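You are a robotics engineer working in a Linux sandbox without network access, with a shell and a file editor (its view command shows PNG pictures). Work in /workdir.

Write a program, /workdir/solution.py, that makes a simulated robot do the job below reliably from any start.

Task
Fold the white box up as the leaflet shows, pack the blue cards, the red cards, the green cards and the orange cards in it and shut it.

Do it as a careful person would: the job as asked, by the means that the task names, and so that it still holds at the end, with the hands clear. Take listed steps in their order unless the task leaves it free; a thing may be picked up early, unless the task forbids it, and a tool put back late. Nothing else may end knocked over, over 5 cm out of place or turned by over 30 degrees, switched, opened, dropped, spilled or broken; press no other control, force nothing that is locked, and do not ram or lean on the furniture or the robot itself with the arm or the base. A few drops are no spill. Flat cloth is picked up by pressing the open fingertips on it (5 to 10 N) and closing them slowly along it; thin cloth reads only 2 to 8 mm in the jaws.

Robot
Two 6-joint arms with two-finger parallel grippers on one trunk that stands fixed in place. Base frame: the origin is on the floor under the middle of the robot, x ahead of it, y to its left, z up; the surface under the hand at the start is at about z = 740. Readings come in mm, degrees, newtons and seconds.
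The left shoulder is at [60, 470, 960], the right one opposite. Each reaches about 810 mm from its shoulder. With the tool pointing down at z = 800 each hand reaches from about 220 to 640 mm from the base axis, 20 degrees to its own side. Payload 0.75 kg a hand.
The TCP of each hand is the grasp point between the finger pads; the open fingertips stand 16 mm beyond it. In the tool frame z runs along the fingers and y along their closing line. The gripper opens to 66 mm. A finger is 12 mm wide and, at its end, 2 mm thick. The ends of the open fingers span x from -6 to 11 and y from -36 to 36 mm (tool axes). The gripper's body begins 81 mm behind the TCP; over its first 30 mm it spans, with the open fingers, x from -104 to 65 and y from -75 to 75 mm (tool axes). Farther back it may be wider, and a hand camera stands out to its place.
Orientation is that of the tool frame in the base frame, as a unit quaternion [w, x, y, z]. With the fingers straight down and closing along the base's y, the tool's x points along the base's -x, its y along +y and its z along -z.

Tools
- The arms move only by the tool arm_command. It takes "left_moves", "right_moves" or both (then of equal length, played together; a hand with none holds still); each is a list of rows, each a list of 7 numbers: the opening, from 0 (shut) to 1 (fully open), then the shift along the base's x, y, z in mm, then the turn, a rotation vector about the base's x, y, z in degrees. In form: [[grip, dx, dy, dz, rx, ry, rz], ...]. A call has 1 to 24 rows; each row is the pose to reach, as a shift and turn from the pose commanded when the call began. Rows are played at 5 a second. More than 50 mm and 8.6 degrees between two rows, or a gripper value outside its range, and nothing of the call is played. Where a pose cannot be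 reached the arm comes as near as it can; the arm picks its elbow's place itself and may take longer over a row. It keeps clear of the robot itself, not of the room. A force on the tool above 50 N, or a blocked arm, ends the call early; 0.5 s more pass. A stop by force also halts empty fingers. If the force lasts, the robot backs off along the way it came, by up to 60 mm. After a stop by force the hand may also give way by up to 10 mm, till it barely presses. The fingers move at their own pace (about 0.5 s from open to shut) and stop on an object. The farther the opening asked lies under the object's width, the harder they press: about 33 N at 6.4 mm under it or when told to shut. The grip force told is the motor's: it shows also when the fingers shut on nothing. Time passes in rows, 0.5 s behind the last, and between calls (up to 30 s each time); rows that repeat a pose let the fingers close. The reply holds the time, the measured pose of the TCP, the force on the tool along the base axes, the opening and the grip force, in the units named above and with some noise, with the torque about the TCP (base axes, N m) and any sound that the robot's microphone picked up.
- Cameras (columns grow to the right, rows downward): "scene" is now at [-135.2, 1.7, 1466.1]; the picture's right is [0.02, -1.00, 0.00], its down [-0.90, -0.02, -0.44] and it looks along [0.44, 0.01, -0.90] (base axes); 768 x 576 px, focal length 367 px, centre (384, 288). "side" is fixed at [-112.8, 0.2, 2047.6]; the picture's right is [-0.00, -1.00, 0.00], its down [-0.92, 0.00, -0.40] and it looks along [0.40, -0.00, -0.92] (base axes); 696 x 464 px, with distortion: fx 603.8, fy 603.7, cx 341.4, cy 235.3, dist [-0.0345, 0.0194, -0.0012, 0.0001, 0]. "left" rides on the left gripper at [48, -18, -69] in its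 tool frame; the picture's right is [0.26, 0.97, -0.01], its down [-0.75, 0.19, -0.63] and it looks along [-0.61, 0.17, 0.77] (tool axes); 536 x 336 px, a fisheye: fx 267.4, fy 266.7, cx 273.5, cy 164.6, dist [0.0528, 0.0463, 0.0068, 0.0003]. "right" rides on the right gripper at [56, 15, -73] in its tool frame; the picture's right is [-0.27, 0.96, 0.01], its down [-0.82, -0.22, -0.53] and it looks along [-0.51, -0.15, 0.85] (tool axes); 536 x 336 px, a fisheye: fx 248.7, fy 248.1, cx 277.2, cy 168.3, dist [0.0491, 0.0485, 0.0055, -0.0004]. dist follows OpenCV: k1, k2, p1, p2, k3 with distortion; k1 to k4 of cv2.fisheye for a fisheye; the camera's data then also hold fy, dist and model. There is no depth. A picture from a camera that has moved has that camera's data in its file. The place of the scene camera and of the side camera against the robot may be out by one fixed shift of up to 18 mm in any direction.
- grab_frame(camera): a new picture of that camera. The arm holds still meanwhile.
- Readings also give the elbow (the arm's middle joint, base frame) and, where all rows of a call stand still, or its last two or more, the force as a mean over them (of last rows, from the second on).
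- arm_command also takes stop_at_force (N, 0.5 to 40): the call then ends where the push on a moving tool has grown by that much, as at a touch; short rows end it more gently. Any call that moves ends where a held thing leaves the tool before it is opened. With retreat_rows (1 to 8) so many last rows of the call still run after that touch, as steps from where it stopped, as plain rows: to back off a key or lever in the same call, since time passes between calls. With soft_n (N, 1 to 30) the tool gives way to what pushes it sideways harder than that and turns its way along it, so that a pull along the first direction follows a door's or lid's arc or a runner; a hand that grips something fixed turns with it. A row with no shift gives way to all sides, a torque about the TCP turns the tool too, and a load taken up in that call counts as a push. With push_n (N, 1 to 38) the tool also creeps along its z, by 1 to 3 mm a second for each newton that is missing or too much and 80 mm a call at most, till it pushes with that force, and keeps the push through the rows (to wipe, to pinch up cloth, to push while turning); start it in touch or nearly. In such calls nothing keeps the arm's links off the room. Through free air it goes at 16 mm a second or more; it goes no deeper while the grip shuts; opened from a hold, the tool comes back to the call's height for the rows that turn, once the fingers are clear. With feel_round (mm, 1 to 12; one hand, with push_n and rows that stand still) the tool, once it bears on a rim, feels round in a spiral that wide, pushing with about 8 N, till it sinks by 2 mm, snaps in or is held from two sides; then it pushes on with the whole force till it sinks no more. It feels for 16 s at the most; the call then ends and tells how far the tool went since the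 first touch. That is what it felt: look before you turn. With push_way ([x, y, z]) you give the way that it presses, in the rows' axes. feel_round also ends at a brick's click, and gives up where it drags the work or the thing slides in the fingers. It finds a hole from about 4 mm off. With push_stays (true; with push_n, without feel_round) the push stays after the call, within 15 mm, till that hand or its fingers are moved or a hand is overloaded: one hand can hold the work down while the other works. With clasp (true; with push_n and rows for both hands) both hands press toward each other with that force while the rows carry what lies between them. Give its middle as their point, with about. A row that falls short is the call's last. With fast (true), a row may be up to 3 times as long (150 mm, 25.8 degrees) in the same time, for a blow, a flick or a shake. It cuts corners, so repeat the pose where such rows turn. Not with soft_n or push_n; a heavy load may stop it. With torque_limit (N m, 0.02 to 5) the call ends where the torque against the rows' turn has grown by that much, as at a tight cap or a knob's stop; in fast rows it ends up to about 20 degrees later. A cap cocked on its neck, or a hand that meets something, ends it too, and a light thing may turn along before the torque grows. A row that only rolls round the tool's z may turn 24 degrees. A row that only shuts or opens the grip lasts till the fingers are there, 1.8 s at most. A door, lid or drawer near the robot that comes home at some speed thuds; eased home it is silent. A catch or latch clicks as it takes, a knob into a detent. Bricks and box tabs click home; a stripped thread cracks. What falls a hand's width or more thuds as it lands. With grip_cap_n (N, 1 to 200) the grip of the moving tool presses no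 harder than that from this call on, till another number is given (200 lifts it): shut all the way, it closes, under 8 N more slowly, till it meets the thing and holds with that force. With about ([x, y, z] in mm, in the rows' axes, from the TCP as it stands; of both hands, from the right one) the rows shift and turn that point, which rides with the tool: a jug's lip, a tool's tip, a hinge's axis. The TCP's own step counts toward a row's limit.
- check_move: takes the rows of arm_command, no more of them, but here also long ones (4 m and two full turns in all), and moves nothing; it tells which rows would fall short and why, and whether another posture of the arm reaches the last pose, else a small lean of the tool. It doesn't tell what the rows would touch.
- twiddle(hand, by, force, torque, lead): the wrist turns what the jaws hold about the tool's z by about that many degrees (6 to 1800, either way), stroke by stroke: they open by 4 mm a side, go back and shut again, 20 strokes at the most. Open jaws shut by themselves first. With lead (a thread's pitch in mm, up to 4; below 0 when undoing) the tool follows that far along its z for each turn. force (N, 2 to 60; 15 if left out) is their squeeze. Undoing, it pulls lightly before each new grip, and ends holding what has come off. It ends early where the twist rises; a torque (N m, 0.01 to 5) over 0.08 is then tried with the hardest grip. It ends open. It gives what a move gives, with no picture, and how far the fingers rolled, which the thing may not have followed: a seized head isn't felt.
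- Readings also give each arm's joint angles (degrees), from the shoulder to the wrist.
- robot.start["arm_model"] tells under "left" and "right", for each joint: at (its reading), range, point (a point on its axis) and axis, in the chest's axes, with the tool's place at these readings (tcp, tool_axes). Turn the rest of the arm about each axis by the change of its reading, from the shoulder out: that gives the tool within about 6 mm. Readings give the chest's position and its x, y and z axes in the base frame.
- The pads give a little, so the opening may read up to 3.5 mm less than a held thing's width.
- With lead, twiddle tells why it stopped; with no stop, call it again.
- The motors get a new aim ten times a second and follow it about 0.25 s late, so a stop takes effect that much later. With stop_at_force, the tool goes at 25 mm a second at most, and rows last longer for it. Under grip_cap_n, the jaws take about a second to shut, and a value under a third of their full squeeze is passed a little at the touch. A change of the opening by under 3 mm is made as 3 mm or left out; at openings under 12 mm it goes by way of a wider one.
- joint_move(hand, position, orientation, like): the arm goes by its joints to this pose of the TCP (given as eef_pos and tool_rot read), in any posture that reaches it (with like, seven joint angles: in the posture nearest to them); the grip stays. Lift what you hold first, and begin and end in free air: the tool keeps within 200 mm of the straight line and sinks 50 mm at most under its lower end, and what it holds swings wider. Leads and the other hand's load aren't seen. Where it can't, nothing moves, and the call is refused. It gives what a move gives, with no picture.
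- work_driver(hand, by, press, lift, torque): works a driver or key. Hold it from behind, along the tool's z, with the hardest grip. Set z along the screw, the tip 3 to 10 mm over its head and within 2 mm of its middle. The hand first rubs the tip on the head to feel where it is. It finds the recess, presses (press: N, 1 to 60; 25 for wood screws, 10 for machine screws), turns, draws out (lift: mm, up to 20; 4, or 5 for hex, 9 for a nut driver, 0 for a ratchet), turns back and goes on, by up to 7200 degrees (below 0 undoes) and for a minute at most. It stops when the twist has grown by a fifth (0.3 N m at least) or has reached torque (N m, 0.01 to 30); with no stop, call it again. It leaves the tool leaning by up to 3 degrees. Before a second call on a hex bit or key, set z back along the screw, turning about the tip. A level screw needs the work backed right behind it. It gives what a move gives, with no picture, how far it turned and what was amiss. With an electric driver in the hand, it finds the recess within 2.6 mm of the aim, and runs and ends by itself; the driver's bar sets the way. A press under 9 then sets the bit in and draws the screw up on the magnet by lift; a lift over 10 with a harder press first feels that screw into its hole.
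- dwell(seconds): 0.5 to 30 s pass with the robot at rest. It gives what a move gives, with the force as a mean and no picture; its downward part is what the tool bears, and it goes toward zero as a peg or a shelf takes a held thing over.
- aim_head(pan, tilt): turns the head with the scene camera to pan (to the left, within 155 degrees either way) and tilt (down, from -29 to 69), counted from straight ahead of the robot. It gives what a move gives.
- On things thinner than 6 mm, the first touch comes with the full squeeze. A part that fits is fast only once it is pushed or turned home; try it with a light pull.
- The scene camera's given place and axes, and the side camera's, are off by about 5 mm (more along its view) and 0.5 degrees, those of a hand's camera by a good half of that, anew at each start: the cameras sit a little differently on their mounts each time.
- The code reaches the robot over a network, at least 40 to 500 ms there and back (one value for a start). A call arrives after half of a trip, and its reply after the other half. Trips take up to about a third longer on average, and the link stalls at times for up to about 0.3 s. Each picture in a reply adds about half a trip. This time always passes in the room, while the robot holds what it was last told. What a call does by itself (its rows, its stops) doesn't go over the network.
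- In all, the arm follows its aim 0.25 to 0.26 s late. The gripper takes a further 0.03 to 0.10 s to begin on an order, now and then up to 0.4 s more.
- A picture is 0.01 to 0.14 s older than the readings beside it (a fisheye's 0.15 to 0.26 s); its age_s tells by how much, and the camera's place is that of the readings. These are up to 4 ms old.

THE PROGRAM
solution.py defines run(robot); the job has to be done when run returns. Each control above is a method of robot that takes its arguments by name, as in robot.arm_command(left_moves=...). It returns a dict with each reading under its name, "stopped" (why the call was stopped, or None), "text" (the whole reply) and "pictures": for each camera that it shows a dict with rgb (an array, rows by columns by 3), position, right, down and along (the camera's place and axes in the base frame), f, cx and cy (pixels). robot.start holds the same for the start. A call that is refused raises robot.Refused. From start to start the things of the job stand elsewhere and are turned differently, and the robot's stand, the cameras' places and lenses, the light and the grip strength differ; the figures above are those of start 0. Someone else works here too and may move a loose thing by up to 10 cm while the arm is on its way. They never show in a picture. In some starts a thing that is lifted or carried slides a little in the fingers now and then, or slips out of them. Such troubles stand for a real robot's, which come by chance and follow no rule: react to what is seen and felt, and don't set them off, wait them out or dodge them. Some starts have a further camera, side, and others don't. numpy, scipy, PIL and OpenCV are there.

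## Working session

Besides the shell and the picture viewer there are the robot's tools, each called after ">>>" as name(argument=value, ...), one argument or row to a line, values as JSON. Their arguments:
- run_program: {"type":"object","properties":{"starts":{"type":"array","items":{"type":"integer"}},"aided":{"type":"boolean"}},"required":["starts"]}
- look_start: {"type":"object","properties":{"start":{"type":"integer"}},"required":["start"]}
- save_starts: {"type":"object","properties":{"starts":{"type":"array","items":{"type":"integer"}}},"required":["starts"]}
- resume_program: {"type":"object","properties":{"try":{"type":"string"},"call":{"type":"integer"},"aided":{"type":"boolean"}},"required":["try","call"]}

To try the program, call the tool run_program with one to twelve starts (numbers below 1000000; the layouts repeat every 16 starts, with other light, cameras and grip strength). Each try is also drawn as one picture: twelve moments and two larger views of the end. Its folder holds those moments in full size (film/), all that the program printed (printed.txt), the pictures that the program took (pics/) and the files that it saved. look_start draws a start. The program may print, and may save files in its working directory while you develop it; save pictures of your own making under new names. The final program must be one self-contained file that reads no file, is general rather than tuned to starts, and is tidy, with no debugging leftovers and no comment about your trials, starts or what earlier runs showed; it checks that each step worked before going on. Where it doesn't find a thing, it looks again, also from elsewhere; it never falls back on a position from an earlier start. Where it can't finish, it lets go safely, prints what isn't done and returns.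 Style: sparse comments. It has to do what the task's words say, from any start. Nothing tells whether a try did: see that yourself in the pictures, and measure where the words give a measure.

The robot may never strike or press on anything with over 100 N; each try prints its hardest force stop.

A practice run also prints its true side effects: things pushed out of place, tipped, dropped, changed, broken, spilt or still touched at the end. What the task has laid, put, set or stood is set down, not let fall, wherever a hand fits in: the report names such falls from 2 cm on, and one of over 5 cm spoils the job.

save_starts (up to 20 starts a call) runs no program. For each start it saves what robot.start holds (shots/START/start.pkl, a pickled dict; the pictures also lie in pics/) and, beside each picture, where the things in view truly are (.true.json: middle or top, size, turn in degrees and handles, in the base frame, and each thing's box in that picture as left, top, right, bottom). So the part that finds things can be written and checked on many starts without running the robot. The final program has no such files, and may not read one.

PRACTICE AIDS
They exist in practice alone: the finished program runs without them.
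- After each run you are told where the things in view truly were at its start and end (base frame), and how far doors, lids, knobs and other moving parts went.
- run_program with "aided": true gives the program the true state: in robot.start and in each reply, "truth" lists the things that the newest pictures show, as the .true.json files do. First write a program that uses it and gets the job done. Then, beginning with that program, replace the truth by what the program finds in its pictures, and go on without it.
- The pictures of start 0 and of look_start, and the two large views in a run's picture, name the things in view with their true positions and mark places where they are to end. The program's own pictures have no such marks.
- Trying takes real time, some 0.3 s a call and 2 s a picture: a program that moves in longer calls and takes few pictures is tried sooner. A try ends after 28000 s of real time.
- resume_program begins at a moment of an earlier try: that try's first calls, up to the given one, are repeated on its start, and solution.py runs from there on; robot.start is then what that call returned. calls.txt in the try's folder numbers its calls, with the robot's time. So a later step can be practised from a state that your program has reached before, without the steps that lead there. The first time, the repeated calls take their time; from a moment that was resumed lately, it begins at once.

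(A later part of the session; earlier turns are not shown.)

```bash
cd /workdir && cat src/e_steps.py
```

```text
# ----------------------------------------------------------------- the job

class Job(Bench):
    # panel: (width, angle to fold to, least angle at rest, place along the crease,
    #         stance of the folding hand, point and stance of the holding hand)
    FLAPS = {
        'far side': (49.2, 140, 55, -55, (6, -24, 90), (-45, -35), (-15, 30, 30)),
        'near side': (49.2, 140, 55, 50, (-6, -20, 90), (66, 66), (0, 32, 30)),
        'far wing': (41.9, 178, 75, 18, (6, 28, -90), (-45, 205), (-15, -30, -30)),
        'near wing': (41.9, 178, 75, 8, (-6, 20, -90), (78, 198), (0, -34, 0)),
        'flap': (41.0, 126, 42, 0, (0, 10, 0), (0, 150), (-5, -30, 0)),
    }
    # ear: (stance of the folding hand, point and stance of the holding hand)
    EARS = {
        'near front ear': ((2, -15, 90), (-58, 50), (0, 22, 90)),
        'near back ear': ((2, 35, -90), (-56, -28), (0, -12, -90)),
        'far front ear': ((0, -25, 90), (60, 50), (0, 30, 90)),
        'far back ear': ((-12, 38, -90), (60, -25), (0, -18, -90)),
    }

    def steps(self):
        """Each step: what it is, how it is done, how it is checked, and what these two take."""
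        def folds(action, names):
            return [(f'folding the {name}', action, self.is_folded, name) for name in names]

        return [('finding the box', self.calibrate, None),
                ('laying the box ready', self.lay_ready, None, -75, 30),
                *folds(self.fold_flap, ('far side', 'near side')),
                *folds(self.fold_ear, self.EARS),
                ('raising the front wall', self.raise_front, self.is_raised),
                ('locking the inner wall', self.lock_front, self.is_locked),
                *folds(self.fold_flap, ('far wing', 'near wing', 'flap')),
                *((f'packing the {colour} cards', self.pack, self.is_packed, colour)
                  for colour in HUES),
                ('shutting the lid', self.shut, self.is_shut)]

    def insist(self, what, action, check, *args, tries=5):
        def attempt(call, *args):
            try:
                return call(*args) in (None, True)
            except Trouble as trouble:
                print(f'{what}: {trouble}')
                DBG('TROUBLE', what, trouble, TRUTH())
                if call != self.let_go:
                    attempt(self.let_go)
                return False

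        for _ in range(tries):
            smooth = attempt(action, *args)
            if attempt(check, *args) if check else smooth:
                CKPT(self, what)
                return
            DBG('AGAIN', what)
        raise Unfinished(what)

    def lay_ready(self, y=-75, spare=0):
        edge = np.polyval(self.table_edge, (y + 25) * self.lid_arm.side)
        self.slide_box(np.clip(edge + 108, 415, 426), y, spare)

    def is_folded(self, name):
        self.look([{name: angle} for angle in range(0, 125, 4)])
        return self.box.angles[name] > (self.FLAPS[name][2] if name in self.FLAPS else 70)

    # --------------------------------------------- sides, wings and lid flap

    def pry(self, arm, holder, stance, edge, height, squeeze=22):
        """Lifts a panel off the table by its cut edge; edge(h) is that edge at height h."""
        def at(point, force=(0, 0, 0)):
            return self.aim(point, stance, 64, finger, force)

        start, out, _ = edge(0)
        finger = np.sign(attitude(*stance)[:, 1] @ out)
        self.move({arm: self.way(arm, at(start + 7 * out + 10 * UP))})
        self.move({arm: [at(start + 6 * out, -4 * UP), at(start, -6 * UP - 4 * out),
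                         at(start, -6 * UP - squeeze * out)],
                   holder: [holder.aim] * 5 + [self.push(holder, (squeeze - 8) * out - 30 * UP)]},
                  step=4)
        SHOW(self, 'in', arm, finger)
        first, risen, lift = self.tip(arm, finger), 0, 2
        for k in range(14):
            point, along, across = edge(max(0, risen) + 6.5)
            self.move({arm: [at(point, lift * across - squeeze * along)]}, step=3)
            tip = self.tip(arm, finger)
            before, risen = risen, tip[2] - max(-1, first[2])
            if risen > height or (first - tip) @ out > 18:
                break
            if k == 0 or risen < before + 3:
                lift = min(13, lift + 1.8)
        SHOW(self, 'pried %d %.0f' % (k, lift), arm, finger)
        point, along, _ = edge(height)
        lower = edge(height / 2)[0]
        self.move({arm: [at(point, -3 * along), at(lower + 2 * out), at(lower + 12 * out),
                         at(start + 7 * out, -3 * UP)],
                   holder: [self.push(holder, -28 * UP)]}, step=8)
        self.locate()
        DBG('located', ERR(self))

    def fold_flap(self, name):
        def edge(height):
            return self.spot(name, np.degrees(np.arcsin(min(1, height / width))), width, place)

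        def arc(angle, force):
            point, along, across = self.spot(name, angle, width - 13 * (angle >= 80), place)
            return self.aim(point - 10 * UP * (angle < 80), stance,
                            np.interp(angle, (50, 135), (64, 24)), finger,
                            force * (across * min(1, angle / 100 + 0.2) - along * (angle < 50)))

        width, most, _, place, stance, *held = self.FLAPS[name]
        arm, holder = [self.front_arm, self.lid_arm][::1 if 'side' in name else -1]
        if name in ('near wing', 'flap'):
            self.slide_box(402, -170)
        else:
            self.lay_ready(-75 if 'side' in name else -125)
        start, out, _ = edge(0)
        finger = np.sign(attitude(*stance)[:, 1] @ out)
        self.hold(holder, *held)
        if self.box.angles[name] < 9:
            self.pry(arm, holder, stance, edge, width * sin(28), 26 if name == 'flap' else 22)
        else:
            self.move({arm: self.way(arm, self.aim(start + 7 * out + 3 * UP, stance, 64, finger))})
        self.move({arm: [self.aim(start, stance, 64, finger, -3 * UP - 7 * out),
                         *(arc(a, 5) for a in np.linspace(15, most, 9))]}, step=6)
        SHOW(self, 'folded', arm, finger)
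        self.move({arm: [arc(a, 0) for a in np.linspace(most, most / 2 - 12, 6)]}, step=10)
        self.box.angles[name] = most / 2
        self.withdraw(arm, holder)

    # ------------------------------------------------------------------ ears

    def fold_ear(self, name):
        """Sweeps an ear round and pinches it flat on its side, so that it springs back square."""
        def at(angle, depth, gap, side, force=0):
            point, _, across = self.spot(name, angle, 33, 4 * s, depth, **{PANELS[name][0]: side})
            return self.aim((*point[:2], 31), stance, gap, finger, force * across * [1, 1, 0])

        stance, *held = self.EARS[name]
        arm, holder = [self.front_arm, self.lid_arm][::1 if 'front' in name else -1]
        s = ENDS[name.split()[0]]
        finger = -s * np.sign(attitude(*stance)[0, 1])
        self.lay_ready()
        self.hold(holder, *held, gap=60, force=30)
        self.move({arm: self.way(arm, at(0, -28, 5, 66))})
        self.move({arm: [at(0, -12, 5, 83, 1), at(15, -12, 5, 83, 3), at(40, -12, 20, 83, 2)]}, 8)
        self.move({arm: [at(60, -10, 40, 80, 1.5), at(90, -9, 60, 72, 1.5)]}, step=8)
        self.move({arm: [at(115, -8, 58, 72, 1), at(140, -5, 40, 80)]}, step=8)
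        self.move({arm: [at(160, -2, 26, 80), at(172, -1.5, 4, 81)]}, step=5, rest=3)
        SHOW(self, 'pinch', arm, finger)
        self.move({arm: [at(160, -2, 26, 80), at(140, -5, 45, 80), at(115, -8, 58, 72),
                         at(90, -9, 60, 68), at(70, -10, 60, 66)]}, step=8)
        self.box.angles[name] = 90
        self.withdraw(arm, holder)

    # ------------------------------------------------------------ front wall

    FRONTS = [{'front': front, 'top': top, 'inner': inner}
              for front in (0, 10, 20, 30, 36, 42, 48, 54, 62, 70, 80, 90)
              for top, inner in ((0, 0), (10, 2), (20, 3), (30, 4), (42, 5), (50, 12), (50, 28),
                                 (50, 44), (50, 58), (60, 62), (80, 100))]

    def raise_front(self):
        """Stands the inner wall up as a handle, and draws the front wall up by it."""
        def edge(height):
            a = height / 2.85
            return self.spot('inner', 1.2 * a, 45.5, front=0.5 * a, top=1.2 * a)

        def arc(angle):
            point, along, across = self.spot('top', angle, np.interp(angle, (60, 90), (52, 40)),
                                             front=0)
            t = np.clip((angle - 50) / 40, 0, 1)
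            return self.aim(point - 12 * UP, (0, 10 * t - 10, 0), 64 - 44 * t, -1,
                            3 * (across * min(1, angle / 100 + 0.2) - along * (angle < 50)))

        def handle(angle, force=0, gap=0):
            point, _, across = self.spot('front', angle, 49.3, depth=0)
            lean = 0.12 * angle
            return self.aim(point + [0, 28 * sin(lean), 28 * cos(lean)], (0, lean, 0), gap,
                            force=force * across)

        arm, holder = self.front_arm, self.lid_arm
        self.lay_ready()
        self.hold(holder, (0, 55), (-8, 25, 0))
        if self.box.angles['top'] + 2 * self.box.angles['front'] < 9:
            self.pry(arm, holder, (0, -10, 0), edge, 43, 23)
        else:
            self.move({arm: self.way(arm, self.aim((0, -191, 3), (0, -10, 0), 64, -1))})
        SHOW(self, 'off', arm, -1)
        self.move({arm: [self.aim((0, -183, 0), (0, -10, 0), 64, -1, (0, 5, -3)),
                         *map(arc, range(20, 91, 10))]}, step=6)
        self.move({arm: [handle(0)]}, rest=3)
        SHOW(self, 'grip', arm)
        if arm.gap > 0.7:
            self.move({arm: [handle(a, np.interp(a, (0, 15, 35), (0, 6, 2.5)))
                             for a in (10, 20, 30, 50, 70, 90, 105)]}, step=5)
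            SHOW(self, 'carried', arm)
            self.move({arm: [handle(a) for a in (90, 75, 60)]}, step=8)
            self.box.angles.update(front=47, top=32, inner=4)
        self.move({arm: [arm.aim.moved(gap=40)]}, rest=2)
        self.withdraw(arm, holder, height=115)

    def is_raised(self):
        self.look(self.FRONTS)
        return self.box.angles['front'] > 32

    def lock_front(self):
        """Rolls the inner wall over the ears while both sides are kept upright."""
        def side(u, gap, finger, force):
            return self.aim((u, 25, 3), (0, 22, 90), gap, finger, -force * UP)

        arm, holder = self.front_arm, self.lid_arm
        self.lay_ready(-130)
        self.move({holder: self.way(holder, side(-116, 52, 0, 0).moved(UP * 75), 100)}, step=30)
        self.confirm()
        self.move({holder: [side(-116, 52, 0, 0).moved(UP * 3)],
                   arm: [self.aim((76, -165, 90), (14, -25, 90), 64, 1)]})
        self.move({holder: [side(-98, 44, -1, 6), side(-104, 8, -1, 6), side(-106, 0, 0, 6),
                            side(-106, 0, 0, 28)]}, step=4, rest=1)
        SHOW(self, 'side', holder)
        self.locate()
        DBG('located', ERR(self))
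        if self.lay_over_ears(arm) and self.roll_in(arm):
            self.press_home(arm)
        self.move({arm: [arm.aim.moved(gap=max(50, arm.aim.gap))], holder: [holder.aim.moved()]},
                  rest=3)
        self.move({holder: [side(-106, 14, 0, 0).moved(UP * 2)]}, rest=1)
        self.move({holder: [side(-106, 14, 0, 0).moved(UP * 14),
                            side(-114, 48, 0, 0).moved(UP * 20)]}, step=6, rest=1)
        self.withdraw(arm, holder, height=115)

    def lay_over_ears(self, arm):
        """One finger pushes the far side upright while the other lays the inner wall level."""
        def roof(angle, u, force, inward=0, stance=None):
            along = np.array([0, sin(angle), cos(angle)])
            across = np.array([0, cos(angle), -sin(angle)])
            return self.aim((u, -81, 51) + 27 * along - 1.5 * across, stance or corner, 64, 1,
                            force * across - [inward, 0, 0])

        corner = (27, -33, 90)
        self.move({arm: [self.aim((76, -140, 62), corner, 64, 1)]})
        self.move({arm: [self.aim((76, -115, 63), corner, 64, 1),
                         self.aim((76, -88, 70), corner, 64, 1),
                         roof(55, 76, 1.5), roof(66, 76, 2)]}, step=6)
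        for inward in (3.5, 7):
            self.move({arm: [roof(66, 49, 1.5, inward)]}, step=6, rest=1)
            SHOW(self, 'corner', arm, -1)
            self.move({arm: [roof(88, 49, 4.5, 3)]}, step=6, rest=1)
            SHOW(self, 'level', arm, 1)
            if self.tip(arm, 1)[2] < 63:
                self.move({arm: [roof(88, 66, 4.5), roof(88, 74, 4.5, 0, (13, -28, 45)),
                                 roof(88, 62, 4.5, 0, (0, -25, 0))]}, step=6)
                return True
        return False

    def roll_in(self, arm):
        """One finger backs the front wall while the other turns the inner wall down onto it."""
        def roll(angle, u, lean, force):
            v = np.interp(angle, (90, 180), (-82.5, -76)) + 33 * sin(angle) - 1.5 * cos(angle)
            return self.aim((u, v, 51 + 33 * cos(angle) + 1.5 * sin(angle)), (0, -lean, 0),
                            (v + 83.5) / cos(lean), 1, (0, 2, -force))

        self.move({arm: [roll(88, 45, 25, 4)]}, step=6, rest=2)
        SHOW(self, 'backed', arm, 1)
        self.move({arm: [roll(105, 45, 22, 8), roll(120, 42, 18, 9), roll(135, 38, 10, 6)]}, 4, 1)
        SHOW(self, 'rolled', arm, 1)
        if self.tip(arm, 1)[2] > 42:
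            return False
        self.move({arm: [self.aim((20, -84, 6), (0, 0, 0), 34, -1, -3 * UP)]}, step=5)
        self.move({arm: [self.aim((20, -84, 6), (0, 0, 0), gap, -1)
                         for gap in np.repeat((28, 22, 16, 10), 3)]})
        self.move({arm: [self.aim((20, -78.2, 6), (0, 0, 0), 0)]}, step=3, rest=2)
        SHOW(self, 'flat', arm)
        return 5 < arm.gap < 11

    def press_home(self, arm):
        """Pinches the double wall and pushes it down till the tabs click into their slots."""
        def wall(height, gap, force=0):
            return self.aim((20, -78.2, height), (0, 0, 0), gap, force=-force * UP)

        self.move({arm: [wall(6, 14)]}, rest=2)
        self.move({arm: [wall(24, 14)]}, step=6)
        self.move({arm: [wall(24, 0)]}, rest=3)
        for force in (15, 24, 30, 35, 39, 43):
            self.move({arm: [wall(21, 0, force)]}, rest=2)
            SHOW(self, 'push %d' % force, arm)
            if self.rig.clicks >= 2:
                break
        self.move({arm: [wall(22, 0)]})
        self.box.angles.update({'front': 90, 'top': 80, 'inner': 100,
                                'near side': 90, 'far side': 90})

    def is_locked(self):
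        self.look(self.FRONTS, *([{f'{end} side': a} for a in range(62, 95, 4)] for end in ENDS))
        if self.box.angles['front'] < 80:
            self.rig.clicks = 0
        return self.rig.clicks > 0

    # --------------------------------------------------------------- packing

    def pack(self, colour):
        """The packs go in two stacks of two."""
        self.slide_box(400, -25)
        self.find_packs()
        expect(colour in self.packs, 'they are nowhere to be seen')
        below = [apply(inv(self.box.pose), pack.place + UP * pack.size[2])
                 for pack in self.packed.values()]
        if len(below) % 2:
            u = -np.copysign(40, below[-1][0])
        else:
            u = -40 if self.arm_for(self.packs[colour]) is self.lid_arm else 40
        level = max([BOARD] + [top[2] for top in below if top[0] * u > 0])
        goal = frame(apply(self.box.pose, (u, 0, level)), rot(UP * heading(self.box.pose[:, 1])))
        self.carry_pack(colour, goal, 64)
        self.packed[colour] = self.packs.pop(colour)

    def is_packed(self, colour):
        self.park()
        view = self.locate()
        KEEP('packed', view=view, box=self.box, colour=colour, packed=self.packed)
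        return colour in self.packed

    # ------------------------------------------------------------------- lid

    def shut(self):
        def by_flap(angle, force=0, gap=0):
            point, _, across = self.spot('back', angle, 202, depth=0)
            lean = 20 - 0.7 * angle
            return self.aim(point + [0, 20 * sin(lean), 20 * cos(lean)], (0, lean, 0), gap,
                            force=force * across)

        def under(angle, out=0):
            return self.aim(self.spot('back', angle, 202)[0] + [0, out - 4, -22], (0, 40, 0), 0)

        def on_lid(angle, force=1.5):
            point, _, across = self.spot('lid', angle, 105, depth=-3, back=90)
            return self.aim(point, (0, 40 - angle / 9, 0), 0, force=force * across)

        def front(v, z):
            return self.aim((0, v, z), (0, -45, 0), 0)

        arm, helper = self.lid_arm, self.front_arm
        self.look()
        self.slide_box(400, -25)
        stack = max(pack.place[2] + pack.size[2] for pack in self.packed.values())
        self.hold(helper, (-40, -20), (-10, -30, 0), 0, 22, stack - self.box.pose[2, 3])
        self.move({arm: self.way(arm, by_flap(0, gap=44))})
        self.move({arm: [by_flap(0)]}, rest=2)
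        expect(arm.gap > 0.7, 'the flap is not between the fingers')
        self.move({arm: [by_flap(a, 1) for a in range(10, 61, 10)]}, step=12)
        SHOW(self, 'raised', arm)
        self.move({arm: [by_flap(a) for a in (50, 40, 30, 22)]}, step=14)
        self.move({arm: [arm.aim.moved(gap=60)]}, rest=2)
        self.move({arm: self.rise(arm, 130)})
        SHOW(self, 'free', arm)
        self.move({arm: [under(17, 45).moved(80 * UP), under(17, 45)]})
        self.move({arm: [under(a) for a in range(17, 61, 10)]}, step=12)
        self.move({helper: [*self.rise(helper), front(-100, 85), front(-95, 40)]})
        self.move({helper: [front(-85, 40)]}, step=4)
        self.move({arm: [under(70), under(80), under(88), on_lid(-1, 0)]}, step=12)
        self.move({arm: [on_lid(a) for a in (10, 20, 30, 40, 50, 60, 66)]}, step=7)
        SHOW(self, 'ajar', arm)
        self.move({helper: [front(-125, 50), front(-120, 100)]})
        self.move({helper: [front(*self.spot('flap', a, 28, 0, -3, back=90, lid=66)[0][1:])
                            for a in (45, 75, 102)]}, step=8)
        SHOW(self, 'tuck', helper)
        self.move({helper: [front(-67, z) for z in (75, 70, 65, 61, 61, 61)],
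                   arm: [on_lid(a) for a in range(70, 81, 2)]}, step=8)
        SHOW(self, 'in', arm)
        self.move({helper: [front(-105, 65)]}, step=10)
        self.move({arm: [on_lid(85), on_lid(90, 3.5)]}, step=4)
        SHOW(self, 'shut', arm)
        self.box.angles.update(back=90, lid=90, flap=90)
        self.withdraw(arm, helper, height=130)

    def is_shut(self):
        self.look([{'back': back, 'lid': lid} for back, lid in (
            (90, 90), (89, 86), (88, 80), (86, 72), (82, 62), (70, 50), (50, 45))])
        return self.box.angles['back'] + self.box.angles['lid'] > 174


def run(robot):
    job = Job(robot)
    steps = job.steps()
    try:
        while steps:
            job.insist(*steps[0])
            steps.pop(0)
    except Unfinished:
        print('Not done:', ', '.join(step[0] for step in steps))
    try:
        job.park()
    except Trouble as trouble:
        print(f'parking the hands: {trouble}')
```

```bash
cd /workdir && cat src/c_rig.py
```

```text
# --------------------------------------------------------------- the robot

class Rig:
    """Moves both arms and takes pictures, in one calibrated frame."""

    def __init__(self, robot):
        self.robot = robot
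        self.arms = {hand: Arm(robot.start, hand) for hand in HANDS}
        self.head_error = np.eye(4)
        self.clicks = 0

    def take(self, reply):
        self.clicks += reply['text'].count('click')
        for arm in self.arms.values():
            arm.read(reply)
        return reply

    def move(self, paths, step=25.0, rest=0):
        """Plays lists of aims for one arm or both."""
        rows = {arm: arm.rows(aims, step) for arm, aims in paths.items()}
        length = max(map(len, rows.values())) + rest
        rows = {arm: aims + aims[-1:] * (length - len(aims)) for arm, aims in rows.items()}
        done = 0
        while done < length:
            stop = self.play({arm: aims[done:done + 24] for arm, aims in rows.items()})
            if not stop:
                done += 24
                continue
            row = re.search(r'row (\d+)', stop)
            done = min(length, done + (max(1, int(row[1])) if row else 1))
            aims = {arm: rows[arm][done - 1] if arm in rows else arm.aim
                    for arm in self.arms.values()}
            self.regain()
            expect('left the tool' in stop, stop)
            self.move({arm: [aim] for arm, aim in aims.items()}, step)

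    def play(self, rows):
        """One call; returns why it ended early, if it did."""
        moves = {}
        poses = {arm: [arm.order(aim) for aim in aims] for arm, aims in rows.items()}
        for arm, aims in rows.items():
            moves[arm.hand + '_moves'] = [
                [float(np.clip(aim.gap / OPEN, 0, 1)), *difference(pose, arm.command).tolist()]
                for aim, pose in zip(aims, poses[arm])]
        try:
            reply = self.take(self.robot.arm_command(**moves))
        except self.robot.Refused as refusal:
            return f'refused: {refusal}'
        for arm in rows:
            arm.command = poses[arm][-1]
        short = re.search(r'.*out of reach.*', reply['text'])
        return reply['stopped'] or short and short[0]

    def regain(self):
        """After a stop, gives both arms a known command again, where they stand."""
        for arm in self.arms.values():
            arm.q = arm.measured + arm.offset
            arm.command = arm.order(Aim(arm.pose, arm.aim.gap))
            x, y, z, w = Rotation.from_matrix(arm.command[:3, :3]).as_quat().tolist()
            try:
                self.take(self.robot.joint_move(
                    hand=arm.hand, position=arm.command[:3, 3].tolist(),
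                    orientation=[w, x, y, z], like=arm.angles))
            except self.robot.Refused:
                arm.command = arm.reading

    def settle(self, arm, tolerance=1.0):
        """In free air, trims the command till the tool is on its aim."""
        for _ in range(3):
            if norm(difference(arm.pose, arm.aim.pose)[:3]) < tolerance:
                return
            error = arm.q - arm.measured - arm.offset
            arm.trim = np.clip(arm.trim + 0.7 * error, -1.5, 1.5)
            arm.sense = np.clip(arm.sense + error / 0.15, -1, 1)
            self.move({arm: [arm.aim]})

    def picture(self, camera):
        return View(self.robot.grab_frame(camera=camera)['pictures'][camera])

    def view(self, camera):
        view = self.picture(camera)
        if camera in HANDS:
            arm = self.arms[camera]
            view.pose = arm.pose @ arm.mount @ inv(arm.reading) @ view.pose
            view.pivot, view.doubt = arm.pose[:3, 3], (1.5, 0.4)
        else:
            view.pose = self.head_error @ view.pose
        return view
```

```bash
cd /workdir && cat src/a_core.py
```

```text
"""Fold the white mailer box, pack the four card packs in it and shut it.

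Lengths are in mm, angles in degrees, forces in N.  The box frame has u away
from the robot, v toward the lid and z up from the table; it is mirrored where
the lid lies to the right, so that one set of moves serves both ways round.
"""
import re

import cv2
import numpy as np
from scipy.optimize import least_squares
from scipy.spatial.transform import Rotation

HANDS = ('left', 'right')
UP = np.array([0.0, 0.0, 1.0])
TABLE_Z = 740.0
OPEN = 66.0
TIP = np.array([3.2, 0.0, 16.0])
WRIST = np.array([0.0, 0.0, -200.0])
inv = np.linalg.inv
norm = np.linalg.norm


class Trouble(Exception):
    """An attempt that went wrong."""


class Unfinished(Exception):
    """A step that could not be done."""


def expect(condition, complaint):
    if not condition:
        raise Trouble(complaint)


# ---------------------------------------------------------------- geometry

def sin(a):
    return np.sin(np.radians(a))


def cos(a):
    return np.cos(np.radians(a))


def heading(v):
    return np.degrees(np.arctan2(v[1], v[0]))


def wrap(a, period=360):
    return (a + period / 2) % period - period / 2


def unit(v):
    v = np.asarray(v, float)
    return v / (norm(v, axis=-1, keepdims=True) + 1e-12)


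def rot(vector):
    return Rotation.from_rotvec(vector, degrees=True).as_matrix()


def turn_of(matrix):
    return Rotation.from_matrix(matrix).as_rotvec(degrees=True)


def frame(position=(0, 0, 0), axes=np.eye(3)):
    out = np.eye(4)
    out[:3, :3] = axes
    out[:3, 3] = position
    return out


def squared_up(columns):
    u, _, v = np.linalg.svd(np.array(columns, float).T)
    return u @ v


def apply(pose, points):
    return np.asarray(points, float) @ pose[:3, :3].T + pose[:3, 3]


def nudge(twist, pivot):
    axes = rot(twist[3:])
    return frame(twist[:3] + pivot - axes @ pivot, axes)


def difference(a, b):
    return np.r_[a[:3, 3] - b[:3, 3], turn_of(a[:3, :3] @ b[:3, :3].T)]


def attitude(lean_u, lean_v, spin):
    """Tool axes for a hand leaning that way; at spin 0 its camera is on the -u side."""
    z = -unit([sin(lean_u) / cos(lean_u), sin(lean_v) / cos(lean_v), 1])
    y = unit(np.cross(z, [-cos(spin), -sin(spin), 0]))
    return np.array([np.cross(y, z), y, z]).T


def read_pose(reply, hand):
    w, x, y, z = reply[hand + '_tool_rot']
    return frame(reply[hand + '_eef_pos'], Rotation.from_quat([x, y, z, w]).as_matrix())


class Aim:
    """A tool pose with an opening and the force that the tool is to exert there."""

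    def __init__(self, pose, gap, force=(0, 0, 0)):
        self.pose, self.gap, self.force = pose, gap, np.array(force, float)

    @classmethod
    def at(cls, where, point, stance, gap, finger=0, force=(0, 0, 0)):
        """Puts a fingertip (finger: its side on the tool's y) on a point of a frame."""
        axes = attitude(*stance)
        tip = TIP + [0, finger * gap / 2, 0]
        local = frame(point - axes @ tip + UP * 5 * abs(axes[2, 0]), axes)
        mirror = np.diag([1, np.sign(np.linalg.det(where)), 1, 1])
        return cls(where @ local @ mirror, gap, where[:3, :3] @ force)

    def moved(self, shift=(0, 0, 0), gap=None, force=(0, 0, 0)):
        return Aim(frame(shift) @ self.pose, self.gap if gap is None else gap, force)

    def numbers(self):
        """Place, tilt from straight down and spin about the tool's own axis."""
        z = self.pose[:3, 2]
        tilt = unit(np.cross(z, UP)) * np.degrees(np.arctan2(norm(z[:2]), -z[2]))
        return np.r_[self.pose[:3, 3], tilt[:2], heading(-rot(-tilt) @ self.pose[:3, 0])]

    def toward(self, other, t):
        n = self.numbers() * (1 - t) + other.numbers() * t
        return Aim(frame(n[:3], rot([*n[3:5], 0]) @ attitude(0, 0, n[5])),
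                   self.gap * (1 - t) + other.gap * t, self.force * (1 - t) + other.force * t)


# -------------------------------------------------------------------- arms

class Arm:
    """Kinematics of one arm, with its sag, friction and softness."""

    JOINTS = [0, 1, 3, 4, 5, 6]
    FRICTION = np.array([0.25, 0.75, 0.43, 0.17, 0.17, 0.33])
    SOFTNESS = np.degrees(1e-3) / np.array([95.0, 265.0, 220.0, 60.0, 75.0, 20.0])

    def __init__(self, start, hand):
        model = start['arm_model'][hand]
        chest = np.array(start['chest position'])
        self.hand = hand
        self.side = 1 if hand == 'left' else -1
        self.home = np.array(model['at'])[self.JOINTS]
        self.points = np.array(model['point'])[self.JOINTS] + chest
        self.axes = unit(np.array(model['axis'])[self.JOINTS])
        self.limits = np.array(model['range'])[self.JOINTS]
        self.tool = frame(model['tcp'] + chest, squared_up(model['tool_axes']))
        self.offset = np.zeros(6)
        self.mount = np.eye(4)
        self.trim = np.zeros(6)
        self.sense = np.zeros(6)
        self.read(start)
        self.q = self.measured
        self.aim = Aim(self.forward(self.q), self.gap)
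        self.command = self.forward(self.q - 0.72 * self.sag(*self.chain(self.q)[:2]))

    def chain(self, q):
        """Tool pose, Jacobian and the joints' places."""
        turns = rot(self.axes * (q - self.home)[:, None])
        axes, points = np.empty((6, 3)), np.empty((6, 3))
        turned, shift = np.eye(3), np.zeros(3)
        for j in range(6):
            axes[j], points[j] = turned @ self.axes[j], turned @ self.points[j] + shift
            turned = turned @ turns[j]
            shift = points[j] - turned @ self.points[j]
        pose = frame(shift, turned) @ self.tool
        return pose, np.vstack([np.cross(axes, pose[:3, 3] - points).T, axes.T]), points

    def forward(self, q):
        return self.chain(q)[0]

    def inverse(self, pose, q):
        for _ in range(40):
            now, jacobian, _ = self.chain(q)
            error = difference(pose, now)
            if abs(error).max() < 0.01:
                return q
            error[3:] = np.radians(error[3:])
            step = np.degrees(np.linalg.solve(jacobian, error))
            q = q + step * min(1, 20 / abs(step).max())
        return None

    @staticmethod
    def sag(pose, jacobian):
        hand = -np.cross(jacobian[3:].T, pose[:3, 2])[:, 2]
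        wrist = (-jacobian[2] - 200 * hand) / 300
        return np.array([0, 0.9 * wrist[1] - 0.3 * wrist[2] + 0.25 * hand[1],
                         0.7 * wrist[2], 0.55 * hand[3], 0.5 * hand[4], 0])

    def read(self, reply):
        self.reading = read_pose(reply, self.hand)
        self.angles = list(reply[self.hand + '_joint angles'])
        rough = np.array(self.angles)[self.JOINTS]
        finer = self.inverse(self.reading, rough)
        self.measured = rough if finer is None else finer
        self.gap = reply[self.hand + '_finger_gap']

    @property
    def pose(self):
        return self.forward(self.measured + self.offset)

    def span(self, pose):
        return apply(pose, WRIST) - self.points[1]

    def eased(self, pose):
        """The pose, leaned a little toward the shoulder where the arm would be stretched out."""
        axis = np.cross(pose[:3, :3] @ (TIP - WRIST), unit(self.span(pose)))
        lean = np.clip(np.degrees((norm(self.span(pose)) - 573) / norm(axis)), 0, 8)
        return nudge(np.r_[0, 0, 0, unit(axis) * lean], apply(pose, TIP)) @ pose

    def strain(self, aim):
        """Zero for an easy pose; grows toward the ends of the reach and of the joints."""
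        reach = norm(self.span(aim.pose))
        q = self.inverse(aim.pose, self.home) if reach < 590 else None
        if q is None:
            return 1000.0
        room = min(np.delete(q - self.limits[:, 0], 2).min(), (self.limits[:, 1] - q).min())
        return 3 * (max(0, reach - 560) + max(0, 25 - room) + max(0, 30 - q[4]))

    def rows(self, aims, step):
        """The way through these aims, cut into short rows."""
        rows, last = [], self.aim
        for aim in aims:
            change = aim.numbers() - last.numbers()
            count = 1 + int(max(norm(change[:3]) / step, norm(change[3:]) / 6.5,
                                norm(aim.force - last.force) / 8))
            rows += [last.toward(aim, (k + 1) / count) for k in range(count)]
            last = aim
        return rows

    def order(self, aim):
        """The pose to command next so that the tool truly follows the aim."""
        q = self.inverse(self.eased(aim.pose), self.q)
        expect(q is not None, f'a place is out of reach of the {self.hand} arm')
        self.sense = np.clip(self.sense + (q - self.q) / 0.2, -1, 1)
        self.q, self.aim = q, aim
        pose, jacobian, _ = self.chain(q)
        load = np.r_[aim.force, np.cross(pose[:3, :3] @ TIP, aim.force)]
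        return self.forward(q - self.offset - self.sag(pose, jacobian) + self.trim
                            + self.FRICTION * self.sense + self.SOFTNESS * (load @ jacobian))
```

```bash
cd /workdir && cat src/b_vision.py src/b_y_packs.py
```

```text
# ----------------------------------------------------------------- the box

def blank_panels():
    """name: (parent, point on the crease, outward direction, outline of the flat panel)"""
    def both(half):
        return half + [(-u, v) for u, v in half[::-1]]

    panels = {
        'floor': (None, (0, 0), (0, 0), both([(106.5, -81.5), (106.5, 81.5)])),
        'front': ('floor', (0, -81.5), (0, -1), both([(108, -130.8), (108, -81.5)])),
        'top': ('front', (0, -130.8), (0, -1), both([(103.5, -137.5), (103.5, -130.8)])),
        'inner': ('top', (0, -137.5), (0, -1), both([
            (41.3, -183), (44, -186.1), (74.5, -186.1), (77.3, -183), (101.5, -183),
            (103.5, -137.5)])),
        'back': ('floor', (0, 81.5), (0, 1), both([(106.8, 81.5), (106.8, 130.6)])),
        'lid': ('back', (0, 130.6), (0, 1), both([(102, 130.6), (102, 283.5)])),
        'flap': ('lid', (0, 283.5), (0, 1), both([(97.6, 283.5), (85.1, 324.5)])),
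    }
    pairs = {
        'side': ('floor', (106.5, 0), (1, 0),
                 [(106.5, -78.3), (155.7, -78.3), (155.7, 78.3), (106.5, 78.3)]),
        'front ear': ('side', (132, -78.3), (0, -1),
                      [(110, -78.3), (110, -137), (143.5, -137), (153.6, -117), (153.6, -78.3)]),
        'back ear': ('side', (132, 78.3), (0, 1),
                     [(153.8, 78.3), (153.8, 113), (143.8, 133), (110, 133), (110, 78.3)]),
        'wing': ('lid', (102, 207), (1, 0),
                 [(102, 134.4), (111.4, 137), (119.6, 142.2), (127.9, 151.2), (136.1, 164),
                  (143.9, 179.7), (143.9, 260.5), (102, 277.5)]),
    }
    for end, s in ENDS.items():
        for name, (parent, point, outward, outline) in pairs.items():
            panels[f'{end} {name}'] = (
                f'{end} side' if parent == 'side' else parent, (s * point[0], point[1]),
                (s * outward[0], outward[1]), [(s * u, v) for u, v in outline][::s])
    return panels


ENDS = {'far': 1, 'near': -1}
BOARD = 3.0
PANELS = blank_panels()
NAMES = list(PANELS)
SLOTS = [[(u, -72.2), (u + 37, -72.2), (u + 37, -77), (u, -77)] for u in (-77, 40)]
MAP_ORIGIN = np.array([-170.0, -200.0])


def panel_maps():
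    maps = np.zeros((len(NAMES), 1080, 680), np.uint8)
    for image, name in zip(maps, NAMES):
        cv2.fillPoly(image, [np.int32(np.round((PANELS[name][3] - MAP_ORIGIN) * 2))], 1)
    return maps


def edge_samples(spacing=4.0):
    rows = []
    outlines = [(k, PANELS[name][3], 0) for k, name in enumerate(NAMES)]
    for k, outline, slot in outlines + [(0, outline, 1) for outline in SLOTS]:
        corners = np.array(outline, float)
        for a, b in zip(corners, np.roll(corners, -1, 0)):
            length = norm(b - a)
            if length > 4.5:
                count, along = max(1, int((length - 3) / spacing)), unit(b - a)
                for s in (np.arange(count) - (count - 1) / 2) * spacing:
                    rows.append((k, slot, *((a + b) / 2 + s * along), 0, along[1], -along[0], 0))
    rows = np.array(rows)
    return rows[:, 0].astype(int), rows[:, 1] > 0, rows[:, 2:5], rows[:, 5:]


def carries(hinge, name):
    return name is not None and (name == hinge or carries(hinge, PANELS[name][0]))


PANEL_MAPS = panel_maps()
EDGE_PANEL, EDGE_OF_SLOT, EDGE_POINT, EDGE_NORMAL = edge_samples()
EDGE_IS_CUT = ~PANEL_MAPS.any(0)[tuple(
    np.int32((EDGE_POINT[:, :2] + EDGE_NORMAL[:, :2] * 1.2 - MAP_ORIGIN) * 2 + 0.5).T[::-1])]
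CARRIED = {hinge: np.array([carries(hinge, name) for name in NAMES]) for hinge in NAMES}


def crease(name):
    """A point on a panel's crease, its outward direction and its axis, on the flat blank."""
    _, point, outward, _ = PANELS[name]
    outward = np.array([*outward, 0.0])
    return np.array([*point, BOARD / 2]), outward, np.cross(outward, UP)


class Box:
    def __init__(self, pose, angles=None):
        self.pose = pose
        self.angles = dict(angles or dict.fromkeys(NAMES[1:], 0.0))

    def bent(self, angles):
        return Box(self.pose, {**self.angles, **angles})

    def frames(self):
        """For each panel, the map from the flat blank to the room."""
        out = {'floor': self.pose}
        for name in NAMES[1:]:
            point, _, axis = crease(name)
            fold = nudge(np.r_[0, 0, 0, axis * self.angles[name]], point)
            out[name] = out[PANELS[name][0]] @ fold
        return out

    def corners(self):
        return [apply(pose, [(*p, BOARD / 2) for p in PANELS[name][3]])
                for name, pose in self.frames().items()]


# ------------------------------------------------------------------ seeing

class View:
    """A picture with its camera's pose, and how far that pose may be out."""

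    def __init__(self, picture):
        self.data = picture
        self.pose = frame(picture['position'],
                          squared_up([picture[k] for k in ('right', 'down', 'along')]))
        self.pivot = self.pose[:3, 3]
        self.doubt = (0.3, 0.02)
        self.rgb = rgb = np.asarray(picture['rgb'], np.float32)
        paleness = np.log((2 * rgb[..., 2] + 10) / (rgb[..., 0] + rgb[..., 1] + 10))
        self.white = np.percentile(rgb[..., 2], 97)
        dark = np.float32(rgb.max(2) < 0.38 * np.percentile(rgb.max(2), 97))
        hands = cv2.morphologyEx(dark, cv2.MORPH_OPEN, np.ones((5, 5)))
        self.layers = np.dstack([rgb[..., 2], paleness, hands])

    def pixels(self, points):
        d = self.data
        x, y, z = np.moveaxis((points - self.pose[:3, 3]) @ self.pose[:3, :3], -1, 0)
        k = d.get('dist')
        if d.get('model') == 'fisheye':
            r = np.hypot(x, y) + 1e-9
            t = np.arctan2(r, z)
            scale = t * np.polyval([*k[::-1], 1], t * t) / r
            a, b = x * scale, y * scale
        else:
            a, b = x / np.maximum(z, 1), y / np.maximum(z, 1)
            if k is not None:
                r = a * a + b * b
                scale = np.polyval([k[4], k[1], k[0], 1], r)
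                a, b = (a * scale + 2 * k[2] * a * b + k[3] * (r + 2 * a * a),
                        b * scale + 2 * k[3] * a * b + k[2] * (r + 2 * b * b))
        return np.stack([d['cx'] + d['f'] * a, d['cy'] + (d.get('fy') or d['f']) * b], -1)

    def shows(self, pixels, margin=5):
        size = np.array(self.rgb.shape[1::-1])
        return ((pixels > margin) & (pixels < size - 1 - margin)).all(-1)

    def across(self, points, along, outward):
        """Pixels of points on edges, and the edges' outward normals in the picture."""
        p = self.pixels(points)
        n = unit((self.pixels(points + along) - p)[:, ::-1] * [1, -1])
        return p, n * np.sign((n * (self.pixels(points + outward) - p)).sum(1))[:, None]


def sample(image, pixels):
    pixels = np.float32(pixels)
    return cv2.remap(image, pixels[..., 0], pixels[..., 1], cv2.INTER_LINEAR)


def first_hit(frames, eye, points, skip):
    """How far along the rays from the eye to the points (1 there) a panel is met."""
    nearest = np.full(len(points), np.inf)
    for k, pose in enumerate(frames):
        back = inv(pose)
        a = apply(back, eye)
        ray = apply(back, points) - a
        for level in (0, BOARD):
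            t = (level - a[2]) / (ray[:, 2] + 1e-9)
            cell = np.clip((a[:2] + t[:, None] * ray[:, :2] - MAP_ORIGIN) * 2 + 0.5,
                           0, [679, 1079]).astype(int)
            hit = (PANEL_MAPS[k, cell[:, 1], cell[:, 0]] > 0) & (t > 0) & (skip != k)
            nearest[hit] = np.minimum(nearest[hit], t[hit])
    return nearest


def outline_in(view, box):
    """Edge points of the box that stand against the table or show the board's brown core."""
    frames = np.array([*box.frames().values()])
    eye = view.pose[:3, 3]
    height = np.array([apply(inv(pose), eye)[2] for pose in frames])[EDGE_PANEL]
    axes, origin = frames[EDGE_PANEL, :3, :3], frames[EDGE_PANEL, :3, 3]
    flat = EDGE_POINT + np.outer(height > BOARD / 2, UP * BOARD)
    points = np.einsum('nij,nj->ni', axes, flat) + origin
    outward = np.einsum('nij,nj->ni', axes, EDGE_NORMAL)
    along = np.cross(outward, axes[:, :, 2])
    distance = norm(points - eye, axis=1)
    beside = unit(np.cross(along, points - eye))
    facing = (beside * outward).sum(1)
    beside *= (np.sign(facing) * distance * 3.5 / view.data['f'])[:, None]
    keep = np.isinf(first_hit(frames, eye, points + beside, EDGE_PANEL)) & (abs(facing) > 0.12)
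    keep |= EDGE_OF_SLOT | EDGE_IS_CUT & ((outward * (eye - points)).sum(1) > 0.5 * distance)
    keep &= EDGE_IS_CUT | EDGE_OF_SLOT | (
        (points[:, 2] > box.pose[2, 3] + 12) & (EDGE_PANEL != NAMES.index('inner')))
    keep &= first_hit(frames, eye, points, EDGE_PANEL) > 1 - 1 / distance
    keep &= np.isfinite(first_hit(frames, eye, points - beside, -1))
    keep &= view.shows(view.pixels(points))
    return (EDGE_PANEL[keep], points[keep],
            *view.across(points[keep], along[keep], outward[keep]))


def edge_strength(view, pixels, normals, reach):
    """Along each normal: how strongly white board gives way to something else."""
    steps = np.arange(-reach - 3, reach + 3.1, 0.5)
    profile = sample(view.layers, pixels[:, None] + normals[:, None] * steps[:, None])
    blue, pale, hands = np.moveaxis(profile, -1, 0)
    slope = (blue[:, 4:-8] - blue[:, 8:-4]) / view.white
    browner = pale[:, :-12] - np.minimum(pale[:, 8:-4], pale[:, 12:]) > 0.05
    board = (blue[:, :-12] > 0.4 * view.white) & (browner | (slope > 0.2))
    clear = hands[:, :-12] + hands[:, 12:] < 0.1
    return steps[6:-6], slope, slope * (board & clear), clear.all(1)


def find_edges(view, pixels, normals, reach):
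    steps, slope, strength, _ = edge_strength(view, pixels, normals, reach)
    rows = np.arange(len(pixels))
    best = np.clip((strength * (1 - 0.3 * abs(steps) / reach)).argmax(1), 1, len(steps) - 2)
    a, b, c = (slope[rows, best + k] for k in (-1, 0, 1))
    found = (strength[rows, best] > 0.04) & (b >= a) & (b >= c)
    return found, steps[best] + 0.25 * (a - c) / (a - 2 * b + c - 1e-9)


def agreement(view, box, panels=None):
    """From -1 to 1 for each edge point that no hand hides: does the picture show it?"""
    panel, _, pixels, normals = outline_in(view, box)
    if len(panel) == 0:
        return np.zeros(1)
    _, slope, strength, clear = edge_strength(view, pixels, normals, 1)
    shaded = np.array([pose[2, 2] * np.sign(apply(inv(pose), view.pose[:3, 3])[2]) < 0.2
                       for pose in box.frames().values()])
    strength = np.maximum(strength, 0.7 * abs(slope) * shaded[panel, None])
    marks = 2 * np.tanh((strength * [0.5, 0.85, 1, 0.85, 0.5]).max(1).clip(0) / 0.12) - 1
    return np.r_[0, marks[clear if panels is None else clear & panels[panel]]]


class Fit:
    """Moves a box, some of its creases and the cameras till its outline lies on the edges seen."""

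    def __init__(self, views, box, doubt, hinges=None, reaches=(8, 5, 3, 3)):
        self.views, self.box, self.hinges = views, box, list(hinges or {})
        doubts = [*doubt, *(hinges or {}).values()]
        self.size = len(doubts)
        for view in views:
            doubts += list(np.repeat(view.doubt, 3))
        self.prior = np.array(doubts, float) ** -2
        self.total = np.zeros(len(doubts))
        for reach in reaches:
            matches = [self.match(view, reach) for view in views]
            for k in range(6):
                self.improve(matches, max(0.6, reach / 3 * 0.65 ** k))
        good = [m[0][abs(self.misfit(v, m)) < 1.2] for v, m in zip(views, matches)]
        self.counts = [len(g) for g in good]
        self.support = dict(zip(NAMES, np.bincount(np.concatenate(good), minlength=len(NAMES))))
        self.spread = np.sqrt(np.diag(inv(self.information)))

    def match(self, view, reach):
        panel, points, pixels, normals = outline_in(view, self.box)
        if len(panel) == 0:
            return panel, points, pixels, normals
        found, shift = find_edges(view, pixels, normals, reach)
        back = inv(np.array([*self.box.frames().values()]))[panel]
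        flat = np.einsum('nij,nj->ni', back[:, :3, :3], points) + back[:, :3, 3]
        return panel[found], flat[found], (pixels + normals * shift[:, None])[found], normals[found]

    def placed(self, panel, flat):
        poses = np.array([*self.box.frames().values()])[panel]
        return np.einsum('nij,nj->ni', poses[:, :3, :3], flat) + poses[:, :3, 3]

    def misfit(self, view, match):
        panel, flat, seen, normals = match
        return ((seen - view.pixels(self.placed(panel, flat))) * normals).sum(1)

    def improve(self, matches, scale):
        frames = self.box.frames()
        centre = self.box.pose[:3, 3]
        mirror = np.sign(np.linalg.det(self.box.pose))
        self.information, pull = np.diag(self.prior), -self.prior * self.total
        for k, (view, (panel, flat, seen, normals)) in enumerate(zip(self.views, matches)):
            points = self.placed(panel, flat)
            pixels = view.pixels(points)
            error = ((seen - pixels) * normals).sum(1)
            slope = np.stack([((view.pixels(points + d * 0.01) - pixels) * normals).sum(1) * 100
                              for d in np.eye(3)], 1)
            rows = np.zeros((len(points), len(self.total)))
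            rows[:, :6] = np.c_[slope, np.radians(np.cross(points - centre, slope))]
            for j, name in enumerate(self.hinges):
                point, _, axis = crease(name)
                moment = np.cross(points - apply(frames[name], point), slope)
                rows[:, 6 + j] = (np.radians(moment @ (frames[name][:3, :3] @ axis))
                                  * mirror * CARRIED[name][panel])
            own = self.size + 6 * k
            rows[:, own:own + 6] = -np.c_[slope, np.radians(np.cross(points - view.pivot, slope))]
            weight = scale ** 2 / (scale ** 2 + error ** 2 / 2) ** 2
            self.information += (rows.T * weight) @ rows
            pull += (rows.T * weight) @ error
        step = np.linalg.solve(self.information, pull)
        self.total += step
        self.box = Box(nudge(step[:6], centre) @ self.box.pose, self.box.angles).bent(
            {name: self.box.angles[name] + step[6 + j] for j, name in enumerate(self.hinges)})
        for view, twist in zip(self.views, step[self.size:].reshape(-1, 6)):
            view.pose = nudge(twist, view.pivot) @ view.pose


def table_grid(height, cell):
    x, y = np.mgrid[120:920:cell, -680:680:cell]
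    return np.dstack([x, y, np.full(x.shape, height)])


def search(view, box, yaws):
    """The box moved to where on the table its white shape suits the picture best."""
    cell, half = 4, 100
    centre, eye = box.pose[:3, 3], view.pose[:3, 3]
    grid = table_grid(centre[2], cell)
    top = sample(view.layers[..., 0], view.pixels(grid))
    top = cv2.copyMakeBorder(top, half, half, half, half, cv2.BORDER_REPLICATE)
    scores = []
    for yaw in yaws:
        turned = Box(nudge(np.r_[np.zeros(5), yaw], centre) @ box.pose, box.angles)
        shape = np.zeros((2 * half + 1,) * 2, np.float32)
        for corners in turned.corners():
            ray = corners - eye
            cast = eye + ray * (centre[2] - eye[2]) / ray[:, 2:] - centre
            cv2.fillPoly(shape, [np.int32(np.round(cast[:, 1::-1] / cell + half))], 1)
        score = cv2.matchTemplate(top, shape - cv2.blur(shape, (9, 9)), cv2.TM_CCORR)
        at = np.unravel_index(score.argmax(), score.shape)
        scores.append((score[at], frame(grid[at], turned.pose[:3, :3])))
    return Box(max(scores, key=lambda s: s[0])[1], box.angles)


def find_blank(view):
    """The flat blank anywhere on the table, or None."""
    fits = []
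    for mirror in (1, -1):
        box = Box(frame((420, 0, TABLE_Z), np.diag([1, mirror, 1])))
        fits.append(Fit([view], search(view, box, range(-90, 90, 3)), (20, 20, 15, 0.5, 0.5, 5)))
    best = max(fits, key=lambda fit: fit.counts[0])
    return best.box if best.counts[0] > 170 else None


def table_front(view, height):
    """The table's near edge, as the coefficients of x in y."""
    def colours(x, y):
        points = np.stack(np.broadcast_arrays(x, y, height), -1)
        logs = np.log(sample(view.rgb, view.pixels(points)) + 15)
        return logs - 0.6 * logs.mean(-1, keepdims=True)

    x, y = np.mgrid[180:380:4, -400:401:10]
    wood = np.median(colours(x + 180, np.copysign(300, y) + y / 3), axis=(0, 1))
    lines = []
    for slope in np.arange(-0.2, 0.21, 0.01):
        unlike = norm(colours(x + slope * y, y) - wood, axis=2).clip(0, 0.35).mean(1)
        step = unlike[:-4] - unlike[4:]
        lines.append((step.max(), slope, x[step.argmax() + 2, 0]))
    return max(lines)[1:]


def finger_shift(view, tool):
    """The shift of a hand camera that lays the open fingers on their picture."""
    depth, width = np.linspace(2, 50, 13), np.linspace(-0.3, 6.7, 6)
    edge = np.c_[-1.8 - 0.21 * depth, 0 * depth, TIP[2] - depth]
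    end = np.c_[width, 0 * width, 0 * width + TIP[2]]
    points = np.vstack([np.vstack([edge, end]) + [0, s * OPEN / 2, 0] for s in (1, -1)])
    along = np.array(([(0.21, 0, 1)] * len(edge) + [(1, 0, 0)] * len(end)) * 2)
    outward = np.array(([(-1, 0, 0)] * len(edge) + [(0, 0, 1)] * len(end)) * 2)
    _, normals = view.across(apply(tool, points), along @ tool[:3, :3].T, outward @ tool[:3, :3].T)
    bright = view.rgb.max(2)
    bright = np.minimum(bright, np.float32(np.percentile(bright, 70)))
    shift = np.zeros(3)
    for step, count, reach in ((1, 10, 2), (0.4, 4, 1.2), (0.12, 4, 1)):
        span = slice(-count, count + 1)
        shifts = shift + np.mgrid[span, span, span].reshape(3, -1).T * step
        pixels = view.pixels(apply(tool, points - shifts[:, None]))
        image = cv2.GaussianBlur(bright, (0, 0), 0.6 * reach)
        outer, inner = (sample(image, pixels + s * reach * normals) for s in (1, -1))
        shift = shifts[((outer - inner) / np.sqrt(outer + inner + 20)).mean(1).argmax()]
    return shift


# ------------------------------------------------------------ the card packs

# colour: (hue, how far it may be off, weight of the colour alone beside the white print)
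HUES = {'blue': (217, 30, 0.3), 'red': (357, 14, 0.1), 'green': (145, 30, 0.3),
        'orange': (32, 14, 0)}
PACK = np.array([85.0, 55.0, 18.0])


class Pack:
    """A pack on a level top: its frame has x along the pack and its origin under the middle."""

    def __init__(self, pose, scale, score=0.0):
        self.pose, self.scale, self.score = pose, scale, score
        self.place, self.size = pose[:3, 3], PACK * scale

    def footprint(self, margin=0):
        corners = np.array([(1, 1, 0), (1, -1, 0), (-1, -1, 0), (-1, 1, 0)])
        return apply(self.pose, corners * (self.size / 2 + margin))


def overlap(a, b):
    """Whether two sets of points cover common ground, seen from above."""
    a, b = (cv2.convexHull(np.float32(points[:, :2])) for points in (a, b))
    return cv2.intersectConvexConvex(a, b)[0] > 0


def fit_pack(view, place, yaws, reach, cell, scales=np.arange(0.9, 1.11, 0.02), pull=0):
    """The pack whose edges suit a picture best, within reach of a place."""
    half = int((reach + 70) / cell)
    flat = np.dstack([*np.mgrid[-half:half + 1, -half:half + 1] * cell,
                      np.full((2 * half + 1,) * 2, PACK[2])])
    inner = int(reach / cell)
    stray = pull * cell * np.hypot(*np.mgrid[-inner:inner + 1, -inner:inner + 1])
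    sight = view.pose[:3, 3] - place
    best = Pack(frame(place), 1.0)

    def shifted(image, along, across):
        return cv2.getRectSubPix(image, (2 * inner + 1,) * 2,
                                 (half + across / cell, half + along / cell))

    for yaw in yaws:
        pose = frame(place, rot(UP * yaw))
        pixels = view.pixels(apply(pose, flat))
        top = cv2.GaussianBlur(sample(view.rgb, pixels), (0, 0), 0.8)
        clear = np.float32(view.shows(pixels) & (top.max(2) > 0.45 * np.percentile(top, 90)))
        clear = cv2.erode(clear, np.ones((5, 5)))[..., None]
        top = np.log(top + 25)
        top -= 0.4 * top.mean(2, keepdims=True)
        ends, flanks = (
            np.sqrt(norm(cv2.blur(np.gradient(top, axis=k) * clear, size), axis=2))
            for k, size in enumerate([(int(24 / cell) * 2 + 1, 1), (1, int(39 / cell) * 2 + 1)]))
        foot = sight @ pose[:3, :2] * PACK[2] / sight[2]
        for scale in scales:
            a, b = PACK[:2] * scale / 2
            score = (shifted(ends, a, 0) + shifted(ends, -a, 0)
                     + 1.5 * (shifted(flanks, 0, b) + shifted(flanks, 0, -b))
                     + 0.4 * shifted(ends, *(foot + [np.copysign(a, foot[0]), 0])) * (cell > 1)
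                     + 0.4 * shifted(flanks, *(foot + [0, np.copysign(b, foot[1])])) * (cell > 1))
            score -= stray
            at = np.unravel_index(score.argmax(), score.shape)
            if score[at] > best.score:
                best = Pack(pose @ frame([*(np.array(at) - inner) * cell, 0]), scale, score[at])
    return best


def colour_marks(view, white, points):
    """For each colour, how much a grid of points 2 mm apart looks like a pack of it."""
    pixels = view.pixels(points)
    top = sample(view.rgb, pixels) / np.float32(white)
    ground = cv2.morphologyEx(top, cv2.MORPH_OPEN, np.ones((9, 9)))
    hue, saturation, value = np.moveaxis(cv2.cvtColor(ground, cv2.COLOR_RGB2HSV), 2, 0)
    printed = cv2.GaussianBlur((top - ground).max(2), (0, 0), 1)
    printed = np.clip((printed - np.percentile(printed, 30) - 0.05) / 0.12, 0, 1)
    vivid = view.shows(pixels) * np.clip((saturation * value - 0.06) / 0.14, 0, 1)
    return {colour: vivid * (abs(wrap(hue - middle)) < span) * (printed + plain)
            for colour, (middle, span, plain) in HUES.items()}


def white_of(view, box):
    board = apply(box.pose, np.mgrid[-60:61:10, 90:231:10, 3:4].reshape(3, -1).T)
    return np.percentile(sample(view.rgb, view.pixels(board)[None])[0], 75, axis=0)


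def spot_packs(view, box, colours, taken):
    """The packs of these colours that the picture shows away from the places taken."""
    grid = table_grid(box.pose[2, 3] + PACK[2], 2)
    marks = colour_marks(view, white_of(view, box), grid)
    packs = {}
    for colour in colours:
        free = (grid[..., 0] > 190) & (grid[..., 0] < 830) & (abs(grid[..., 1]) < 620)
        for place in [*taken, *(pack.place for pack in packs.values())]:
            free &= norm((grid - place)[..., :2], axis=2) > 50
        score, found = cv2.GaussianBlur(marks[colour] * free, (0, 0), 9), []
        floor = max(0.015, 0.35 * score.max())
        while len(found) < 4 and score.max() > floor:
            at = np.unravel_index(score.argmax(), score.shape)
            pack = fit_pack(view, grid[at] - UP * PACK[2], range(0, 180, 5), 24, 2, (0.93, 1, 1.07))
            found.append((pack.score * score[at] ** 0.25, pack))
            score[norm(grid - grid[at], axis=2) < 60] = 0
        if found:
            pack = max(found, key=lambda f: f[0])[1]
            if pack.score > 0.85:
                packs[colour] = pack
    return packs
```

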